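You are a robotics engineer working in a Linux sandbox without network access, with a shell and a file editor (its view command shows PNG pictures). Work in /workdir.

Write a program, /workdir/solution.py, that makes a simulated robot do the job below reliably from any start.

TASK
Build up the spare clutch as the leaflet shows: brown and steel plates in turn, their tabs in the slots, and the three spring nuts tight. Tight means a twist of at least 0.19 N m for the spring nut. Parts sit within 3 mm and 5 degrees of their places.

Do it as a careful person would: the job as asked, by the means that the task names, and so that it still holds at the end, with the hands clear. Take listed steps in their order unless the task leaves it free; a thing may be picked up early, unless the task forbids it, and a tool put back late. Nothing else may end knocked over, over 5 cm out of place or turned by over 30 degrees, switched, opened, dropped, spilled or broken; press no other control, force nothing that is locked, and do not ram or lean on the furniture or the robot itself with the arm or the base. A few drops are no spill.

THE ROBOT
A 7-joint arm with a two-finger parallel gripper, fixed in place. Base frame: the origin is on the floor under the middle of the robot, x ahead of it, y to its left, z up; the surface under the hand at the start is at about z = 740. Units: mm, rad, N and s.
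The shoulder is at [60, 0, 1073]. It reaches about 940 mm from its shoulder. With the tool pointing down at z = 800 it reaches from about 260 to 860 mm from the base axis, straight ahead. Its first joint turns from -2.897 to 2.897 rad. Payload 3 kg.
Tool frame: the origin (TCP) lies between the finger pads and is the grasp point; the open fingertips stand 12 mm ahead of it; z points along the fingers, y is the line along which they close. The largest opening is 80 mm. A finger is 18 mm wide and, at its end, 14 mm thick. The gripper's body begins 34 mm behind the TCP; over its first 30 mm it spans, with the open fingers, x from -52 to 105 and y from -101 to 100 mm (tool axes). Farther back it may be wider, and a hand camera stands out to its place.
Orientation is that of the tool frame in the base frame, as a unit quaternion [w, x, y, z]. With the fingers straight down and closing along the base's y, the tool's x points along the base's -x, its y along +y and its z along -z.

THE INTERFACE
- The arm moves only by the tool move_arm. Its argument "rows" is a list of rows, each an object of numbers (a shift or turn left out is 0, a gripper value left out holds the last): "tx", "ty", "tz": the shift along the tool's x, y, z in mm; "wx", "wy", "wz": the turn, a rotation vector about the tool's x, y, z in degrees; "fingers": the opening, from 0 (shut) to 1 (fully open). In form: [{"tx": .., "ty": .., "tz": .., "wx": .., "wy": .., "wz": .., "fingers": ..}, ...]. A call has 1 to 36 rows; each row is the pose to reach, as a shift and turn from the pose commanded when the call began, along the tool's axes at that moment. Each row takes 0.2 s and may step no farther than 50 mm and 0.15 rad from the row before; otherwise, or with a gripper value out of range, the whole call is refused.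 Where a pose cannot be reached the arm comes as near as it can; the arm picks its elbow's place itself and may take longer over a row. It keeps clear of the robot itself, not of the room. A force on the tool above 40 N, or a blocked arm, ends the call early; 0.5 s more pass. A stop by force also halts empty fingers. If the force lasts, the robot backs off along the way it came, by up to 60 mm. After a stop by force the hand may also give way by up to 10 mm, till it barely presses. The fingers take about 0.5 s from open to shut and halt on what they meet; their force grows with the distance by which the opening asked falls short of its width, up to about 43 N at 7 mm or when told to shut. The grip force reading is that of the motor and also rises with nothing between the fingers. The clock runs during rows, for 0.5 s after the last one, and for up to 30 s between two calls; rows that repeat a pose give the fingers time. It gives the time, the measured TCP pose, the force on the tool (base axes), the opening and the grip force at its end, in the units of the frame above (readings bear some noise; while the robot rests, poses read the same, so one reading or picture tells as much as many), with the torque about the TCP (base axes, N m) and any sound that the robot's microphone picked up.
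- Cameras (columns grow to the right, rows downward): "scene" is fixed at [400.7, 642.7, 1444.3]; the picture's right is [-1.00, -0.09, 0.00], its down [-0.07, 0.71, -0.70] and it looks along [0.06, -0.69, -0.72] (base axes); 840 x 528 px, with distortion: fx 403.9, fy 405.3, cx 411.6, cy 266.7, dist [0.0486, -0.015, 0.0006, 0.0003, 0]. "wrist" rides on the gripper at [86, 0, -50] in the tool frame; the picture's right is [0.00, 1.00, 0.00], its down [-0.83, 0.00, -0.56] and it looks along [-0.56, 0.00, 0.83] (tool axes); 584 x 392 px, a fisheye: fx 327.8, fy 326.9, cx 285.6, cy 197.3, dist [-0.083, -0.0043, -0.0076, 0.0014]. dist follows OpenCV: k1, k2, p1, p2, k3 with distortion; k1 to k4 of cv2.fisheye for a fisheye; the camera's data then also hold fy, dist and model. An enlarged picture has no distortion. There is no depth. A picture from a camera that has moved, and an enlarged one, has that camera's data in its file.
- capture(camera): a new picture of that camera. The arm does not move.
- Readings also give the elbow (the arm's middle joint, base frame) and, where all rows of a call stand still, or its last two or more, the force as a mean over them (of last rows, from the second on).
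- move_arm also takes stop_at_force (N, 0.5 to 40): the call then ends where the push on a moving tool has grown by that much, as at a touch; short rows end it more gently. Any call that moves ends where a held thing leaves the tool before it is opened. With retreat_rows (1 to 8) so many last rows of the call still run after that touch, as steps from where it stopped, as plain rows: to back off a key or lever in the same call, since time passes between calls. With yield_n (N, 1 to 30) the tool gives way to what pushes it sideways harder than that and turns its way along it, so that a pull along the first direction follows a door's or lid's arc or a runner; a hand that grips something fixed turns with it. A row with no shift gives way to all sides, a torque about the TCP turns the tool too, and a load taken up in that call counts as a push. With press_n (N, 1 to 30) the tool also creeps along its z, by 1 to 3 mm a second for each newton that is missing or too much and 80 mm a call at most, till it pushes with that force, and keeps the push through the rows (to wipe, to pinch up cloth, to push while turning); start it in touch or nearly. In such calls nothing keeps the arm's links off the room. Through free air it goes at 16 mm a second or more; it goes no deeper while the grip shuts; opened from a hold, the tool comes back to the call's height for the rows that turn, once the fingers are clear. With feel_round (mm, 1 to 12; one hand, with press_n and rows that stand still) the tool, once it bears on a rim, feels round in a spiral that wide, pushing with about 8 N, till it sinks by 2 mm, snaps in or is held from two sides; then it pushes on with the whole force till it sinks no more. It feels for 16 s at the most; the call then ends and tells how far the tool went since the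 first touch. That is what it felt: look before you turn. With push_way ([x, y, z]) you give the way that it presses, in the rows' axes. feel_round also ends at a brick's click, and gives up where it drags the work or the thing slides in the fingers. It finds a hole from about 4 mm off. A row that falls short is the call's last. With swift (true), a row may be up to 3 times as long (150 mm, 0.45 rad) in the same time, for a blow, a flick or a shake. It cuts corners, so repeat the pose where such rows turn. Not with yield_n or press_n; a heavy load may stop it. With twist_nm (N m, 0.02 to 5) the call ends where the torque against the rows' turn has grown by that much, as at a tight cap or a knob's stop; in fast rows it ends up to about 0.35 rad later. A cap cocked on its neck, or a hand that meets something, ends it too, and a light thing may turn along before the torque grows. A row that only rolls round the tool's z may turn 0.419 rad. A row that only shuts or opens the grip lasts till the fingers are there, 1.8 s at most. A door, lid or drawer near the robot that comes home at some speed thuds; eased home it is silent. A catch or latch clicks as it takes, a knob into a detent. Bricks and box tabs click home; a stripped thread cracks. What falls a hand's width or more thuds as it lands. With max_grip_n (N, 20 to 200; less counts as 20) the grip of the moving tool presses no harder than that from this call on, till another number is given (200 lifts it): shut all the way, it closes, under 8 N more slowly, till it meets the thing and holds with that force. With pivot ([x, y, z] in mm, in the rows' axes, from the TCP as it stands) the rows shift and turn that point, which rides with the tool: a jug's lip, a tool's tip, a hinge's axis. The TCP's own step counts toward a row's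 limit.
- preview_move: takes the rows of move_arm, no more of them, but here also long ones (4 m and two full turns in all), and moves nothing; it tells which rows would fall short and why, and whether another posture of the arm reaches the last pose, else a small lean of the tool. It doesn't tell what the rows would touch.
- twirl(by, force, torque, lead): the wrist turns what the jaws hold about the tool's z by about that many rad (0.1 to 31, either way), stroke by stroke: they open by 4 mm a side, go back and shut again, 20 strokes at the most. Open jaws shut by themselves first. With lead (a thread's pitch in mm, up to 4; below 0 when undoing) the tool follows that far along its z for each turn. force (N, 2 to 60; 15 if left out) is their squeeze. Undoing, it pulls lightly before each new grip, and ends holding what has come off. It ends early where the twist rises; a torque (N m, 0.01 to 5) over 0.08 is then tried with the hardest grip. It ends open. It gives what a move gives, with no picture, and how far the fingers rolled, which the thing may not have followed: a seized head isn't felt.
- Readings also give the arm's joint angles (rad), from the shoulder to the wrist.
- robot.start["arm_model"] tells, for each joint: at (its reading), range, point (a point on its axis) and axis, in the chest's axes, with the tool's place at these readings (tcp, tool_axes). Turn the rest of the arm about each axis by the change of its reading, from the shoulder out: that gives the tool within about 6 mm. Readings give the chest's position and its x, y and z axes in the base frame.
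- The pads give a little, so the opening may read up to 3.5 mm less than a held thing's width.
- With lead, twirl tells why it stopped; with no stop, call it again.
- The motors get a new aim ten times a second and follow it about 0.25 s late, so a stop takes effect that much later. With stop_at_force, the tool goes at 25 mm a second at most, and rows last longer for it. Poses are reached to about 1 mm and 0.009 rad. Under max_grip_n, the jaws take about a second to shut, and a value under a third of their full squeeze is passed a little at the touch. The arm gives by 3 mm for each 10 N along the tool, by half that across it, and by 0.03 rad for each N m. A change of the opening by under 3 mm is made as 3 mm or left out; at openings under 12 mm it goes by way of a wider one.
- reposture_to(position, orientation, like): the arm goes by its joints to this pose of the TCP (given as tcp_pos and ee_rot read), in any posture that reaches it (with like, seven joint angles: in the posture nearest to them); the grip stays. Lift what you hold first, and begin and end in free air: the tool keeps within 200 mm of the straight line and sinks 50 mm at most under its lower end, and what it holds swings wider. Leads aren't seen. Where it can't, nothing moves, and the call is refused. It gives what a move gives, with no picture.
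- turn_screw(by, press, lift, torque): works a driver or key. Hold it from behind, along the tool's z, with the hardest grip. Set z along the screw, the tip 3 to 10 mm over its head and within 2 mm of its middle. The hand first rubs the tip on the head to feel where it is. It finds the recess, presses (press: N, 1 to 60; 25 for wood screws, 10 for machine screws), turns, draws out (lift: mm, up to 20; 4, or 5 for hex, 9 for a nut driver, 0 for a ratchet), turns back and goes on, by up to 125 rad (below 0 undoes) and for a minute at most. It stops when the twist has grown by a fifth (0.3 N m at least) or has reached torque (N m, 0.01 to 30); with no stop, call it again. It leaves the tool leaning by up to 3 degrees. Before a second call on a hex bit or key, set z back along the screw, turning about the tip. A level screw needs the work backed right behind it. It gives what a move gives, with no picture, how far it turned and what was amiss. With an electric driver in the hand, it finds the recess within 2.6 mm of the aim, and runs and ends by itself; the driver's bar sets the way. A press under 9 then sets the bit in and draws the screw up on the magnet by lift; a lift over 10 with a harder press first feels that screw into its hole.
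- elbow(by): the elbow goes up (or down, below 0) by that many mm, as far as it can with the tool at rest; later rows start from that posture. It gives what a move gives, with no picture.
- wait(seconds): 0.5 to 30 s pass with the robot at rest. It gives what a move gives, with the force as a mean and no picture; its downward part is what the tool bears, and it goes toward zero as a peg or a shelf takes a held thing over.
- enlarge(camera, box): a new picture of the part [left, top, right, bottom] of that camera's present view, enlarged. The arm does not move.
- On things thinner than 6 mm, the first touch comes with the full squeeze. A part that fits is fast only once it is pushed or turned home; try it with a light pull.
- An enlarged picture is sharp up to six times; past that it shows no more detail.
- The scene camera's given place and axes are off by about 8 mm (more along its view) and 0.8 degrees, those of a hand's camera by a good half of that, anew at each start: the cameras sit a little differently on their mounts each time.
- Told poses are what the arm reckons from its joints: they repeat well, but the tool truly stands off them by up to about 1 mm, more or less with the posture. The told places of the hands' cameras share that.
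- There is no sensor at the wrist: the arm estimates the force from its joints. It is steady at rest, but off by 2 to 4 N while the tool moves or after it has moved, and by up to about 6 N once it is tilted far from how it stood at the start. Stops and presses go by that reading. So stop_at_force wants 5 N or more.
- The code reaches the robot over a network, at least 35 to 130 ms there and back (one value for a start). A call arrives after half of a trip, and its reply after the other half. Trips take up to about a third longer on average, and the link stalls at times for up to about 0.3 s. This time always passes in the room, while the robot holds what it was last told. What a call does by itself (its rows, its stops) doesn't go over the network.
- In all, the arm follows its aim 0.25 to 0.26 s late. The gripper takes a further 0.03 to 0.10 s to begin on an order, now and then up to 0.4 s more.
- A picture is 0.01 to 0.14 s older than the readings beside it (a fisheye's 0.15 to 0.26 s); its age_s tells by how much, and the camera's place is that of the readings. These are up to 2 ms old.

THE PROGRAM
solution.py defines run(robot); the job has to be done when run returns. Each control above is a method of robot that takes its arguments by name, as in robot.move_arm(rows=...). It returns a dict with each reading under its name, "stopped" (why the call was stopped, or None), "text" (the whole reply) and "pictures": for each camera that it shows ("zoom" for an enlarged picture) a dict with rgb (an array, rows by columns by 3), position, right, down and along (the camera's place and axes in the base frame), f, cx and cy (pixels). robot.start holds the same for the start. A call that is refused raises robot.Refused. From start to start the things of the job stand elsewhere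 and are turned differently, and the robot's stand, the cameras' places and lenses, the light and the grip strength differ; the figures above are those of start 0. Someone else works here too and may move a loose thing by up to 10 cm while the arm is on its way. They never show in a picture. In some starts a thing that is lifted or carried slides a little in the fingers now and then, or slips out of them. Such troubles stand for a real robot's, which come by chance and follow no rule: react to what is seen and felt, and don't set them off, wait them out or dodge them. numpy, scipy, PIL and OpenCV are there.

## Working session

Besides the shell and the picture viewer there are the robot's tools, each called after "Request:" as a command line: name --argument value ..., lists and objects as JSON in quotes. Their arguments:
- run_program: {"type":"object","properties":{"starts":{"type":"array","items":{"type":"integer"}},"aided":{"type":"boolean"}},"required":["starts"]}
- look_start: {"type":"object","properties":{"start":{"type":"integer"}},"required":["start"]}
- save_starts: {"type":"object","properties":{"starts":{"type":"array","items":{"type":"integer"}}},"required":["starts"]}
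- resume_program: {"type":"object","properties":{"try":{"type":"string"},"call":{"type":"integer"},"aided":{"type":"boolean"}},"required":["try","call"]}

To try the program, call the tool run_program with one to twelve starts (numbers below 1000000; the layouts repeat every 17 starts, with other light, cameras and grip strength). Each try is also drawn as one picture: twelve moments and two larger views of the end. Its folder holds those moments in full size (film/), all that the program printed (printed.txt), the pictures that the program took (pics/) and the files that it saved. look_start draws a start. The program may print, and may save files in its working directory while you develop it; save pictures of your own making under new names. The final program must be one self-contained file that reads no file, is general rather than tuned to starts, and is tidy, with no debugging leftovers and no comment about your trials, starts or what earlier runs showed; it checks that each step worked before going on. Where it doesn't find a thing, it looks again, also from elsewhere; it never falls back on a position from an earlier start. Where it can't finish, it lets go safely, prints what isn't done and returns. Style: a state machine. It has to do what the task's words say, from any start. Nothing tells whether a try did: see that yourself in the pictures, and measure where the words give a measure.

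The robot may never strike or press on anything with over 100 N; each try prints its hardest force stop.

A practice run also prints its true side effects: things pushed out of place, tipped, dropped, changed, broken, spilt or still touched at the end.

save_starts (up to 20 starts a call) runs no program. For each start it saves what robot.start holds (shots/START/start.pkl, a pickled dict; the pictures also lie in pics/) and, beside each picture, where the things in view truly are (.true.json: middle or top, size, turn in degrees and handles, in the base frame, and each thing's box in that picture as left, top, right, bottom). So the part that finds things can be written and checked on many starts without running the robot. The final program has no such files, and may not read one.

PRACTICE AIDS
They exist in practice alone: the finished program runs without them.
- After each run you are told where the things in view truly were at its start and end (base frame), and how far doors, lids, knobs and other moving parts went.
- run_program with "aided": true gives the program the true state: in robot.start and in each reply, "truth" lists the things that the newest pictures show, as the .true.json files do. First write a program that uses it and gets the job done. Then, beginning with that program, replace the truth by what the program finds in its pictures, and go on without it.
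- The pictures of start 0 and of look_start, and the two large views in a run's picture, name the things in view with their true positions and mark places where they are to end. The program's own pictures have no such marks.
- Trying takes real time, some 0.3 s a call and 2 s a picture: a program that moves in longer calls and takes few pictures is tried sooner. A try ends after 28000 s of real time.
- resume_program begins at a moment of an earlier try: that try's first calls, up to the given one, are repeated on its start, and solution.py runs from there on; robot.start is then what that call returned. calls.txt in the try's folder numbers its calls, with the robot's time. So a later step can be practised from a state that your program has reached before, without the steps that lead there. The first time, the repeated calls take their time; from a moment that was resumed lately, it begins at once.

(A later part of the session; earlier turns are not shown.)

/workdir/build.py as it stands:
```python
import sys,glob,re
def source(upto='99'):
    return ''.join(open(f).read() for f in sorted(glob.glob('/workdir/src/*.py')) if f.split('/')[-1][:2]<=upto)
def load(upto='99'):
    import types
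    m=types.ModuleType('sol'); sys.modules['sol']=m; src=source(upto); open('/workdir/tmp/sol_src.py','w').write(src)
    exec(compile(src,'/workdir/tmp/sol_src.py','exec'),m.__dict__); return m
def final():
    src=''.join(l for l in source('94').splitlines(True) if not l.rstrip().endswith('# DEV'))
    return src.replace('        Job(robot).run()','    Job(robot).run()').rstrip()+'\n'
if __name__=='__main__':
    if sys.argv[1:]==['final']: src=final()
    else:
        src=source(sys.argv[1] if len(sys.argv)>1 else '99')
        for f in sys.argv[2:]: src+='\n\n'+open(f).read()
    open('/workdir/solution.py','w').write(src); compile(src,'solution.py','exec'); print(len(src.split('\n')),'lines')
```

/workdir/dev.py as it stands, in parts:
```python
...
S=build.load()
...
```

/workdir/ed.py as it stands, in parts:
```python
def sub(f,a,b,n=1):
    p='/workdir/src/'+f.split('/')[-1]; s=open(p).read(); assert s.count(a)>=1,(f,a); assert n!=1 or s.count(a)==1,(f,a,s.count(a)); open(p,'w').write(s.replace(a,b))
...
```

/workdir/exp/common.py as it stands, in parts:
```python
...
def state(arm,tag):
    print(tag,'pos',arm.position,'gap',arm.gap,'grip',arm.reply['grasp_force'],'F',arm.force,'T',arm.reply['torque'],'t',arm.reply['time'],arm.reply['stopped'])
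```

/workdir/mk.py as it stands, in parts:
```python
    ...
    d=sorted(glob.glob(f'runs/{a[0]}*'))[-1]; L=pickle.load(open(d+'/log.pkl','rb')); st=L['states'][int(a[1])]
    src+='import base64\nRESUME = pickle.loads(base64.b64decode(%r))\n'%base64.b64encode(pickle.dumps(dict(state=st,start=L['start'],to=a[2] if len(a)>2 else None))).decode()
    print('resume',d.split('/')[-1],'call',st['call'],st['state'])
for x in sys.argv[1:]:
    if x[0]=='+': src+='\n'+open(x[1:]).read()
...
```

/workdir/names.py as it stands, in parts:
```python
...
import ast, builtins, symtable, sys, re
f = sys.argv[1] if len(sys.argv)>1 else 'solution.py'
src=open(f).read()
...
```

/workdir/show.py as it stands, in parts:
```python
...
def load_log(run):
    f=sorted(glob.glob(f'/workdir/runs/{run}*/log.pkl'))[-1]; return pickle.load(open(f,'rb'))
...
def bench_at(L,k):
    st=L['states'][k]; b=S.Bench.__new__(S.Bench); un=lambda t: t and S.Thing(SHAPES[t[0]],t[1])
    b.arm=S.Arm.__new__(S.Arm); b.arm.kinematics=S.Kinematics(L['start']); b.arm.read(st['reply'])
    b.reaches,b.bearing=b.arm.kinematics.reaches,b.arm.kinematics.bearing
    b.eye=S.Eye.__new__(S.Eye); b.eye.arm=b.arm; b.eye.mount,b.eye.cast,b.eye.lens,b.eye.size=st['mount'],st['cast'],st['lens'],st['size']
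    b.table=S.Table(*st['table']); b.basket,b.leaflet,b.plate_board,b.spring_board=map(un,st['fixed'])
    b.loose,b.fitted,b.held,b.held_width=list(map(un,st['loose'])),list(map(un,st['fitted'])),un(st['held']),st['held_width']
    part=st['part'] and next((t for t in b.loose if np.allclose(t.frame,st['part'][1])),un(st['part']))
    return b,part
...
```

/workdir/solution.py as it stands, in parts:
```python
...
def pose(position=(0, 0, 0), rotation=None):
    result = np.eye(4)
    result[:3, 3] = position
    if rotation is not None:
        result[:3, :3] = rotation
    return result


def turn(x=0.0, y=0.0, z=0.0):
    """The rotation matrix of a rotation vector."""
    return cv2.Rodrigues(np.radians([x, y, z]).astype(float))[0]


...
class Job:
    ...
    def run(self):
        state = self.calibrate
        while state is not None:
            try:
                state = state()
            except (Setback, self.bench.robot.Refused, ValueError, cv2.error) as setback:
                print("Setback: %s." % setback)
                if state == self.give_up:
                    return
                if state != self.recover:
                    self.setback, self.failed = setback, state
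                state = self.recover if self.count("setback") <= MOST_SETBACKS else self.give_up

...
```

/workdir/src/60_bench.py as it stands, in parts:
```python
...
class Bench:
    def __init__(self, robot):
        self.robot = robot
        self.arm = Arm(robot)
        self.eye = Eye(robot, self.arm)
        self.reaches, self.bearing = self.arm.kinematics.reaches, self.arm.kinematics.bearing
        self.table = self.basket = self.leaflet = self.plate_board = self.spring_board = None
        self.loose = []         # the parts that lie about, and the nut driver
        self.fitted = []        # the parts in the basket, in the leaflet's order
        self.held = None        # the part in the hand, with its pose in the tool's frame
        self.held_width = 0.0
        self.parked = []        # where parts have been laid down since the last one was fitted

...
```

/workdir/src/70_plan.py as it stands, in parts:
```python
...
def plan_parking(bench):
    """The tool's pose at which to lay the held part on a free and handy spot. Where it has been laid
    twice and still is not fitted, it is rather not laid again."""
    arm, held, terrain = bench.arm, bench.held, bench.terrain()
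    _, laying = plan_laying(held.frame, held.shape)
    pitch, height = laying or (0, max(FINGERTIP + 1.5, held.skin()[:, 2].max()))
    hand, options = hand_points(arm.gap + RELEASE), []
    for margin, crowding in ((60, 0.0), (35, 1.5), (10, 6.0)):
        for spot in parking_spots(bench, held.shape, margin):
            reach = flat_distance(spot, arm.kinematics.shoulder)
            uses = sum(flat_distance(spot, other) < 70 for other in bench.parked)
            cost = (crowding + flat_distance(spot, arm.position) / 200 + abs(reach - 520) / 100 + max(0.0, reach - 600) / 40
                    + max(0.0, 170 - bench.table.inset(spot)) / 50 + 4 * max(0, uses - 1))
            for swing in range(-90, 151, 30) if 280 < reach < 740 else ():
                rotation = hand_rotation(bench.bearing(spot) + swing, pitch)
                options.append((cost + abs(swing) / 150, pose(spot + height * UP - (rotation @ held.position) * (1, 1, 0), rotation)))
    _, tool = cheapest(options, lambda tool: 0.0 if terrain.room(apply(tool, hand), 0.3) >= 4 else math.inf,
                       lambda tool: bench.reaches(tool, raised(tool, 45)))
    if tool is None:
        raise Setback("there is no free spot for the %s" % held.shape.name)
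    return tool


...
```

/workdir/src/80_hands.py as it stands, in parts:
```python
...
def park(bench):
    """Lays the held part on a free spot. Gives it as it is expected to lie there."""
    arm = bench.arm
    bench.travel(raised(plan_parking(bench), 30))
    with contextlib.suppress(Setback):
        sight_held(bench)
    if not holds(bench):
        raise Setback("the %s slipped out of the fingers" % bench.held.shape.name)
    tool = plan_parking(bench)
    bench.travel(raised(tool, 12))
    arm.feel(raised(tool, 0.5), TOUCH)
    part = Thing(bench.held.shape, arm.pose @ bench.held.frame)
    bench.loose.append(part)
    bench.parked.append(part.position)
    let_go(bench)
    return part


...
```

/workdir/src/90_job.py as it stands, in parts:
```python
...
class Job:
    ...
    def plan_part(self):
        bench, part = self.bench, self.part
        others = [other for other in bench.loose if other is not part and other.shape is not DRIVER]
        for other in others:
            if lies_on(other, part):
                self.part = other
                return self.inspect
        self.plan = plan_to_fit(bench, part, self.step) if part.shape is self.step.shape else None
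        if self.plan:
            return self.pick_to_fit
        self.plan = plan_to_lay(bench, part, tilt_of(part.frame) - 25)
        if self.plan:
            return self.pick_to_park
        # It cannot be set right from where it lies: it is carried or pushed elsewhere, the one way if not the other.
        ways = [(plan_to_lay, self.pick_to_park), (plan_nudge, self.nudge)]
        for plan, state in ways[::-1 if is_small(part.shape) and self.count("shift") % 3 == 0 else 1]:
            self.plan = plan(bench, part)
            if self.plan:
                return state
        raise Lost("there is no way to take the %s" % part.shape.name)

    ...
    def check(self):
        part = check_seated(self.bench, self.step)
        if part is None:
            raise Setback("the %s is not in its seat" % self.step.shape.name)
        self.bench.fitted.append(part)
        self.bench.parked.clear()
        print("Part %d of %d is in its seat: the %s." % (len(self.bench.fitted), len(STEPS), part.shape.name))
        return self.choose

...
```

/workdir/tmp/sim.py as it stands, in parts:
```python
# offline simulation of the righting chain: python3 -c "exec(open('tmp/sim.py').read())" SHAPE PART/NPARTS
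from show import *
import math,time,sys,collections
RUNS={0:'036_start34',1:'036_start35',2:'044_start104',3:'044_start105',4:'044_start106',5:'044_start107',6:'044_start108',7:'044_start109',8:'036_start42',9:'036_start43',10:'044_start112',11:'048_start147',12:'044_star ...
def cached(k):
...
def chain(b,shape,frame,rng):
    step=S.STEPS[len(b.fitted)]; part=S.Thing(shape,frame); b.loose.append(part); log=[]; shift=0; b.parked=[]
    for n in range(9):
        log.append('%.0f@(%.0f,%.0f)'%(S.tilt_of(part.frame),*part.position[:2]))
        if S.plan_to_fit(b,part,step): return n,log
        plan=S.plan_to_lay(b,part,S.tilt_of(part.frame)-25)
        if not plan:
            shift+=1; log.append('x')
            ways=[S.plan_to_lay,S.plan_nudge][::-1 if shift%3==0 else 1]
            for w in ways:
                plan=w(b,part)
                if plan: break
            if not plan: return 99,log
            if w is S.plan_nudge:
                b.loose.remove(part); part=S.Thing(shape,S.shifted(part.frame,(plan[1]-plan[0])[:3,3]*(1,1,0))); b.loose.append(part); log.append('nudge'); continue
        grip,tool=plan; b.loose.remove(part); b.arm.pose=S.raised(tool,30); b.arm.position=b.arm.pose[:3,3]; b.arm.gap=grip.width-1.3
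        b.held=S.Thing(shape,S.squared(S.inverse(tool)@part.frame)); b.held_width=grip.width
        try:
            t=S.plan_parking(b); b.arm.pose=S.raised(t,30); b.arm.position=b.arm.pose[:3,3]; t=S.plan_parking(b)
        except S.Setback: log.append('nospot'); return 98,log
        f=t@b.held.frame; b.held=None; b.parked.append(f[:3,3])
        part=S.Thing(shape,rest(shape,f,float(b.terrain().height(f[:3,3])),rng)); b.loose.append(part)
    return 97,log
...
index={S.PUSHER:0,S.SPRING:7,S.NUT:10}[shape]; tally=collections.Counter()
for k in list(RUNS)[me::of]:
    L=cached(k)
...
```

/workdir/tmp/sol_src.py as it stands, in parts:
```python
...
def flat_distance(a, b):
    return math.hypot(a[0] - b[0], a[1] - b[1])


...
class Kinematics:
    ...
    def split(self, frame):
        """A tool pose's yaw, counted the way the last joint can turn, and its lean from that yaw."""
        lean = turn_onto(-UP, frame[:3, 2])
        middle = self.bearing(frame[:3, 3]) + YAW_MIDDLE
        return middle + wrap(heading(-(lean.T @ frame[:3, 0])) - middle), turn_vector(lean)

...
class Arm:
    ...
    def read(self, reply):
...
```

```bash
cd /workdir && cat > tmp/e1.py <<'EOF'
from ed import *
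sub('70_plan.py','''Where it has been laid
    twice and still is not fitted, it is rather not laid again."""''','''A place that has
    been tried twice is rather not tried again."""''')
sub('70_plan.py','uses = sum(flat_distance(spot, other) < 70 for other in bench.parked)','tries = sum(flat_distance(spot, other) < 110 for other in bench.tried)')
sub('70_plan.py','4 * max(0, uses - 1))','6 * max(0, tries - 1))')
sub('60_bench.py','self.parked = []        # where parts have been laid down since the last one was fitted','self.tried = []         # where, since the last part was fitted, one was laid down or could not be set right')
sub('80_hands.py','bench.parked.append','bench.tried.append')
sub('90_job.py','self.bench.parked.clear()','self.bench.tried.clear()')
sub('90_job.py','''        ways = [(plan_to_lay,''','''        bench.tried.append(part.position)
        ways = [(plan_to_lay,''')
s=open('tmp/sim.py').read().replace('b.parked','b.tried').replace("shift+=1; log.append('x')","shift+=1; log.append('x'); b.tried.append(part.position)")
s=s.replace("list(RUNS)[me::of]","([int(x) for x in sys.argv[4].split(',')] if len(sys.argv)>4 else list(RUNS))[me::of]")
open('tmp/sim.py','w').write(s)
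s=open('show.py').read().replace("    part=st['part']","    b.tried=[]\n    part=st['part']"); open('show.py','w').write(s)
EOF
python3 -c "exec(open('tmp/e1.py').read())"
export OMP_NUM_THREADS=1 OPENBLAS_NUM_THREADS=1
(timeout 570 python3 -c "exec(open('tmp/sim.py').read())" p 0/1 4 5,6,11,12,14,16 > tmp/o0.txt 2>&1 & timeout 570 python3 -c "exec(open('tmp/sim.py').read())" n 0/1 4 5,6,11,12,16 > tmp/o1.txt 2>&1; wait); cat tmp/o0.txt tmp/o1.txt
```

```text
5 3 180@(719,33) 90@(645,2) 46@(645,2) x 46@(295,352) 16s
5 3 180@(783,118) 90@(645,2) 46@(645,2) x 46@(295,352) 16s
5 2 180@(284,341) 90@(295,352) 46@(295,352) 8s
5 2 180@(-87,712) 90@(221,383) 46@(221,383) 12s
6 3 180@(632,-64) 90@(611,-85) 46@(654,-85) x 46@(327,288) 16s
6 3 180@(632,-64) 90@(611,-85) 46@(654,-85) x 46@(327,288) 17s
6 2 180@(337,214) 90@(316,299) 46@(316,299) 11s
6 2 180@(548,-21) 90@(316,299) 46@(316,299) 10s
11 3 180@(485,454) 90@(425,454) x 90@(426,4) 46@(426,4) 19s
11 3 180@(442,-521) 90@(443,-551) x 90@(426,-71) 46@(426,-71) 23s
11 3 180@(473,-566) 90@(443,-551) x 90@(426,-71) 46@(426,-71) 23s
11 3 180@(470,484) 90@(425,454) x 90@(426,4) 46@(426,4) 19s
12 3 180@(538,-471) 90@(358,-502) x 90@(401,-22) 46@(401,-22) 21s
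12 3 180@(733,-351) 90@(358,-502) x 90@(401,-22) 46@(401,-22) 25s
12 3 180@(523,-471) 90@(358,-502) 46@(388,-502) x 46@(401,-22) 20s
12 2 180@(745,310) 90@(401,38) 46@(401,38) 13s
14 2 180@(340,-561) 90@(416,-111) 46@(431,-66) 9s
14 2 180@(717,218) 90@(431,-66) 46@(431,-66) 9s
14 3 180@(357,414) 90@(372,399) x 90@(431,-66) 46@(431,-66) 20s
14 2 180@(732,338) 90@(431,-66) 46@(431,-66) 10s
16 3 180@(86,629) 90@(86,607) x 90@(458,300) 46@(458,300) 23s
16 3 180@(97,597) 90@(76,597) x 90@(458,300) 46@(458,300) 23s
16 3 180@(86,629) 90@(76,597) x 90@(458,300) 46@(458,300) 21s
16 2 180@(182,660) 90@(479,279) 46@(479,279) 9s
[(2, 9), (3, 15)]
5 3 180@(687,65) 105@(645,2) x 105@(305,341) 0@(305,341) 16s
5 3 180@(761,140) 105@(645,2) x 105@(305,341) 0@(305,341) 15s
5 2 180@(274,352) 105@(295,352) 0@(305,341) 7s
5 2 180@(-98,723) 105@(221,383) 0@(221,383) 8s
6 2 180@(348,224) 105@(285,331) 0@(285,331) 8s
6 2 180@(348,224) 105@(285,331) 0@(285,331) 7s
6 2 180@(337,214) 105@(285,331) 0@(285,331) 8s
6 3 180@(548,-21) 105@(622,-95) x nudge 105@(622,-60) 0@(316,299) 17s
11 3 180@(485,454) 105@(425,454) x 105@(561,245) 0@(561,245) 17s
11 4 180@(442,-521) 105@(443,-551) x 105@(426,-71) x 105@(502,-191) 0@(455,454) 25s
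11 4 180@(473,-566) 105@(443,-551) x 105@(426,-71) x 105@(502,-191) 0@(455,454) 24s
11 3 180@(470,484) 105@(425,454) x 105@(561,245) 0@(561,245) 17s
12 3 180@(538,-486) 105@(403,-502) x 105@(401,-22) 0@(401,-22) 17s
12 2 180@(714,384) 105@(401,53) 0@(401,38) 8s
12 3 180@(523,-501) 105@(403,-502) x nudge 105@(386,-472) 0@(401,-22) 18s
12 2 180@(745,310) 105@(401,53) 0@(401,38) 9s
16 2 180@(808,-71) 105@(500,258) 0@(500,258) 9s
16 2 180@(97,597) 105@(458,300) 0@(468,289) 8s
16 2 180@(808,-71) 105@(500,258) 0@(500,258) 8s
16 2 180@(160,682) 105@(458,300) 0@(468,289) 8s
[(2, 11), (3, 7), (4, 2)]
```

```bash
cd /workdir && grep enlarge runs/047_start147/calls.txt | awk '{printf "%s ", $1}'; echo; ls runs/047_start147/pics | grep zoom.png | cut -c1-3 | tr '\n' ' '; echo; sed -n 108,134p runs/047_start147/calls.txt
```

```text
3 6 8 10 12 20 22 24 26 28 30 32 34 36 38 40 42 45 47 49 51 60 62 65 67 69 71 77 83 85 87 93 100 102 104 111 117 119 121 127 133 135 137 143 149 151 153 159 165 167 169 175 181 183 185 191 197 199 201 207 213 215 217 223 229 231 233 239 245 247 249 255 261 263 265 271 
004 007 010 012 015 025 027 030 032 035 037 040 042 045 047 050 052 056 059 061 064 075 077 081 084 086 089 096 102 105 107 114 122 125 127 135 142 144 147 153 160 162 165 171 178 180 182 189 195 197 199 206 212 214 217 223 229 232 234 240 247 249 251 257 264 266 268 274 281 283 285 291 298 300 302 308 
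108 306.9 s move_arm
109 314.7 s move_arm
110 316.4 s move_arm
111 316.5 s enlarge
112 320.4 s move_arm
113 322.5 s move_arm
114 323.9 s move_arm
115 325.8 s move_arm
116 331.9 s move_arm
117 331.9 s enlarge
118 336.1 s move_arm
119 336.2 s enlarge
120 347.9 s move_arm
121 348.0 s enlarge
122 349.6 s move_arm
123 353.0 s move_arm
124 354.3 s move_arm
125 356.1 s move_arm
126 358.9 s move_arm
127 358.9 s enlarge
128 361.3 s move_arm
129 363.5 s move_arm
130 364.8 s move_arm
131 366.8 s move_arm
132 372.8 s move_arm
133 372.9 s enlarge
134 377.1 s move_arm
```

```bash
cd /workdir && cat > tmp/mk147.py <<'EOF'
from show import *
import base64,build
L=load_log('048_start147'); st=dict(L['states'][4])
f=S.pose((440.1,-547.8,748.2),S.turn(z=-145)@S.turn(y=90))
st['loose']=[(n,f if n=='pusher' else F) for n,F in st['loose']]; st['part']=('pusher',f); st['call']=115
src=build.source()+'import base64\nRESUME = pickle.loads(base64.b64decode(%r))\n'%base64.b64encode(pickle.dumps(dict(state=st,start=L['start'],to=None))).decode()
src+='''
def INJECT(job, state):
    if not job.bench.fitted and not job.bench.tried: job.bench.tried.append(job.part.position)
    if len(job.bench.fitted) == 2: raise SystemExit
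'''
src=src.replace("                state = state()\n","                state = state() if len(self.bench.fitted) < 1 else None\n")
open('solution.py','w').write(src); print(st['state'])
EOF
python3 -c "exec(open('tmp/mk147.py').read())"
```

```text
inspect
```

Request:
resume_program --try "047_start147" --call 115

```text
start 147: the program ran to its end; ended at 458 s after 55 calls; force stops 0; side effects: none; picture: runs/049_start147/film.png
truly, at the start (base frame, mm): clutch basket middle [583.0, -44.0, 785.0], turned -99.0 degrees; brown friction plate middle [528.0, 161.0, 758.0], turned -77.0 degrees; steel clutch plate middle [494.0, 303.0, 758.0], turned -77.0 degrees; brown friction plate middle [636.0, 337.0, 758.0], turned -77.0 degrees; steel clutch plate middle [670.0, 195.0, 758.0], turned -77.0 degrees; brown friction plate middle [689.0, -393.0, 758.0], turned -90.0 degrees; clutch pusher middle [598.0, -453.0, 756.0], turned -125.0 degrees; pressure plate middle [759.0, -348.0, 764.0], turned -80.0 degrees; red clutch spring middle [443.0, -322.0, 747.0], turned -90.0 degrees; red clutch spring middle [538.0, -348.0, 758.0], turned 113.0 degrees; red clutch spring middle [668.0, -248.0, 758.0], turned 163.0 degrees; spring nut middle [547.0, -416.0, 754.0], turned -89.0 degrees; spring nut middle [559.0, -293.0, 754.0], turned -153.0 degrees; yellow nut driver middle [497.0, -353.0, 764.0], turned -90.0 degrees; clutch spring board middle [615.0, -318.0, 750.0], turned -90.0 degrees
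truly, at the end (base frame, mm): clutch basket middle [583.0, -44.0, 785.0], turned -99.0 degrees; brown friction plate middle [528.0, 161.0, 758.0], turned -77.0 degrees; steel clutch plate middle [494.0, 303.0, 758.0], turned -77.0 degrees; brown friction plate middle [636.0, 337.0, 758.0], turned -77.0 degrees; steel clutch plate middle [670.0, 195.0, 758.0], turned -77.0 degrees; brown friction plate middle [689.0, -393.0, 758.0], turned -90.0 degrees; clutch pusher middle [583.0, -44.0, 792.0], turned -171.0 degrees; pressure plate middle [759.0, -348.0, 764.0], turned -80.0 degrees; red clutch spring middle [443.0, -322.0, 747.0], turned -90.0 degrees; red clutch spring middle [538.0, -348.0, 758.0], turned 113.0 degrees; red clutch spring middle [668.0, -248.0, 758.0], turned 163.0 degrees; spring nut middle [547.0, -416.0, 754.0], turned -89.0 degrees; spring nut middle [559.0, -293.0, 754.0], turned -153.0 degrees; spring nut middle [774.0, -460.0, 745.0], turned 160.0 degrees; clutch leaflet middle [906.0, 0.0, 873.0], turned -90.0 degrees; clutch spring board middle [615.0, -318.0, 750.0], turned -90.0 degrees
[0] inspect step 0 call 116 t 327 cpu 1
    #0 inspect pusher v1 q 0.78 [ 441.  -548.7  748.3] tilt 90.1 yaw -54.4 
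[1] plan_part step 0 call 120 t 338 cpu 3
[2] pick_to_park step 0 call 120 t 338 cpu 7
    #1 pregrasp pusher v2 q 0.75 [ 441.1 -548.4  747.7] tilt 90.1 yaw -54.6 
   grip pusher gap 14.4 of 16.0 slant 110 tilt 22 short -0.1
[3] park step 0 call 126 t 358 cpu 7
    #2 held pusher v3 q 0.85 [ 443.5 -550.3  780. ] tilt 62.5 yaw -34.0 
      moved in hand [-0.28 -0.05 -0.64] [ 0.1  0.7 -0.2] gap 14.4
[4] inspect step 0 call 132 t 369 cpu 8
    #3 inspect pusher v5 q 0.78 [ 445.  -547.9  748.6] tilt 45.6 yaw -26.4 
[5] plan_part step 0 call 136 t 380 cpu 9
[6] pick_to_park step 0 call 136 t 380 cpu 15
    #4 pregrasp pusher v6 q 0.81 [ 445.2 -547.5  748.5] tilt 45.6 yaw -26.4 
   grip pusher gap 14.4 of 16.0 slant 70 tilt 25 short 0.6
[7] park step 0 call 142 t 401 cpu 15
    #5 held pusher v7 q 0.93 [428.4 -70.6 778.6] tilt 50.6 yaw -76.9 
      moved in hand [ 0.1  -0.11 -0.06] [ 0.  -0.7  0. ] gap 14.4
[8] inspect step 0 call 148 t 414 cpu 15
    #6 inspect pusher v9 q 0.79 [427.2 -70.6 748.8] tilt 47.4 yaw -0.1 
[9] plan_part step 0 call 152 t 422 cpu 16
[10] pick_to_fit step 0 call 152 t 422 cpu 22
    #7 pregrasp pusher v10 q 0.67 [427.  -70.6 748.5] tilt 47.7 yaw 0.1 
   grip pusher gap 14.4 of 16.0 slant 40 tilt 9 short 0.1
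[11] fit step 0 call 158 t 441 cpu 22
      to seat: off 159.96 askew 48.45 drop 1.6 entry 7.5
    #8 held pusher v11 q 0.94 [582.8 -44.2 845.8] tilt 0.1 yaw 6.2 
      moved in hand [-0.1  -0.17 -0.05] [-0.  0. -0.] gap 14.4
    #9 basket basket v12 q 0.75 [583.  -44.5 784. ] tilt 0.1 yaw 81.2 
      to seat: off 44.13 askew 0.14 drop 1.5 entry 7.5
    #10 held pusher v13 q 0.96 [583.5 -44.6 801.9] tilt 0.1 yaw 6.2 
      moved in hand [-0.03 -0.03  0.05] [-0. -0. -0.] gap 14.4
      to seat: off 0.48 askew 0.14 drop 1.5 entry 7.5
      seated short by 2.0 [0.1 0.5 2.6] True
[12] check step 0 call 167 t 454 cpu 22
    #11 basket basket v14 q 0.71 [583.2 -44.6 783.9] tilt 0.1 yaw 81.3 
    #12 check pusher v15 q 0.79 [583.3 -44.7 794. ] tilt 0.2 yaw 81.3 
      check off 0.59 askew 0.25 [-0.09 -0.18 -0.56]
Part 1 of 13 is in its seat: the pusher.
```

```bash
cd /workdir && python3 build.py final && cp solution.py tmp/final_b.py && python3 names.py | grep -v "unused local\|attr?"; diff tmp/final_a.py tmp/final_b.py; awk '{ if (length($0)>130) print FILENAME": "FNR" "length($0)}' solution.py
```

```text
2635 lines
unused globals: ['BOSS_RADIUS', 'THREAD_START', '_']
unused attrs/methods: []
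1321a1322
>         self.tried = []         # where, since the last part was fitted, one was laid down or could not be set right
1576c1577
< RESTING_TILTS = {BROWN: {0: 27}, STEEL: {0: 27}, COVER: {0: 27}, PUSHER: {46: 27, 90: 27, 180: 27},
---
> RESTING_TILTS = {BROWN: {0: 27}, STEEL: {0: 27}, COVER: {0: 27}, PUSHER: {46: 18, 90: 27, 180: 27},
1753c1754,1755
<     """The tool's pose at which to lay the held part on a free and handy spot."""
---
>     """The tool's pose at which to lay the held part on a free and handy spot. A place that has
>     been tried twice is rather not tried again."""
1757,1760c1759,1761
<     hand = hand_points(arm.gap + RELEASE)
<     for margin in (60, 35, 10):
<         options = []
<         for spot, swing in itertools.product(parking_spots(bench, held.shape, margin), range(-90, 151, 30)):
---
>     hand, options = hand_points(arm.gap + RELEASE), []
>     for margin, crowding in ((60, 0.0), (35, 1.5), (10, 6.0)):
>         for spot in parking_spots(bench, held.shape, margin):
1762c1763,1766
<             if 280 < reach < 740:
---
>             tries = sum(flat_distance(spot, other) < 110 for other in bench.tried)
>             cost = (crowding + flat_distance(spot, arm.position) / 200 + abs(reach - 520) / 100 + max(0.0, reach - 600) / 40
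>                     + max(0.0, 170 - bench.table.inset(spot)) / 50 + 6 * max(0, tries - 1))
>             for swing in range(-90, 151, 30) if 280 < reach < 740 else ():
1764,1772c1768,1773
<                 tool = pose(spot + height * UP - (rotation @ held.position) * (1, 1, 0), rotation)
<                 edge = max(0.0, 170 - bench.table.inset(spot))
<                 cost = flat_distance(spot, arm.position) / 200 + abs(reach - 520) / 100 + abs(swing) / 150 + edge / 50
<                 options.append((cost, tool))
<         _, tool = cheapest(options, lambda tool: 0.0 if terrain.room(apply(tool, hand), 0.3) >= 4 else math.inf,
<                            lambda tool: bench.reaches(tool, raised(tool, 45)))
<         if tool is not None:
<             return tool
<     raise Setback("there is no free spot for the %s" % held.shape.name)
---
>                 options.append((cost + abs(swing) / 150, pose(spot + height * UP - (rotation @ held.position) * (1, 1, 0), rotation)))
>     _, tool = cheapest(options, lambda tool: 0.0 if terrain.room(apply(tool, hand), 0.3) >= 4 else math.inf,
>                        lambda tool: bench.reaches(tool, raised(tool, 45)))
>     if tool is None:
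>         raise Setback("there is no free spot for the %s" % held.shape.name)
>     return tool
2052a2054
>     bench.tried.append(part.position)
2485a2488
>         bench.tried.append(part.position)
2517a2521
>         self.bench.tried.clear()
solution.py: 1768 134
```

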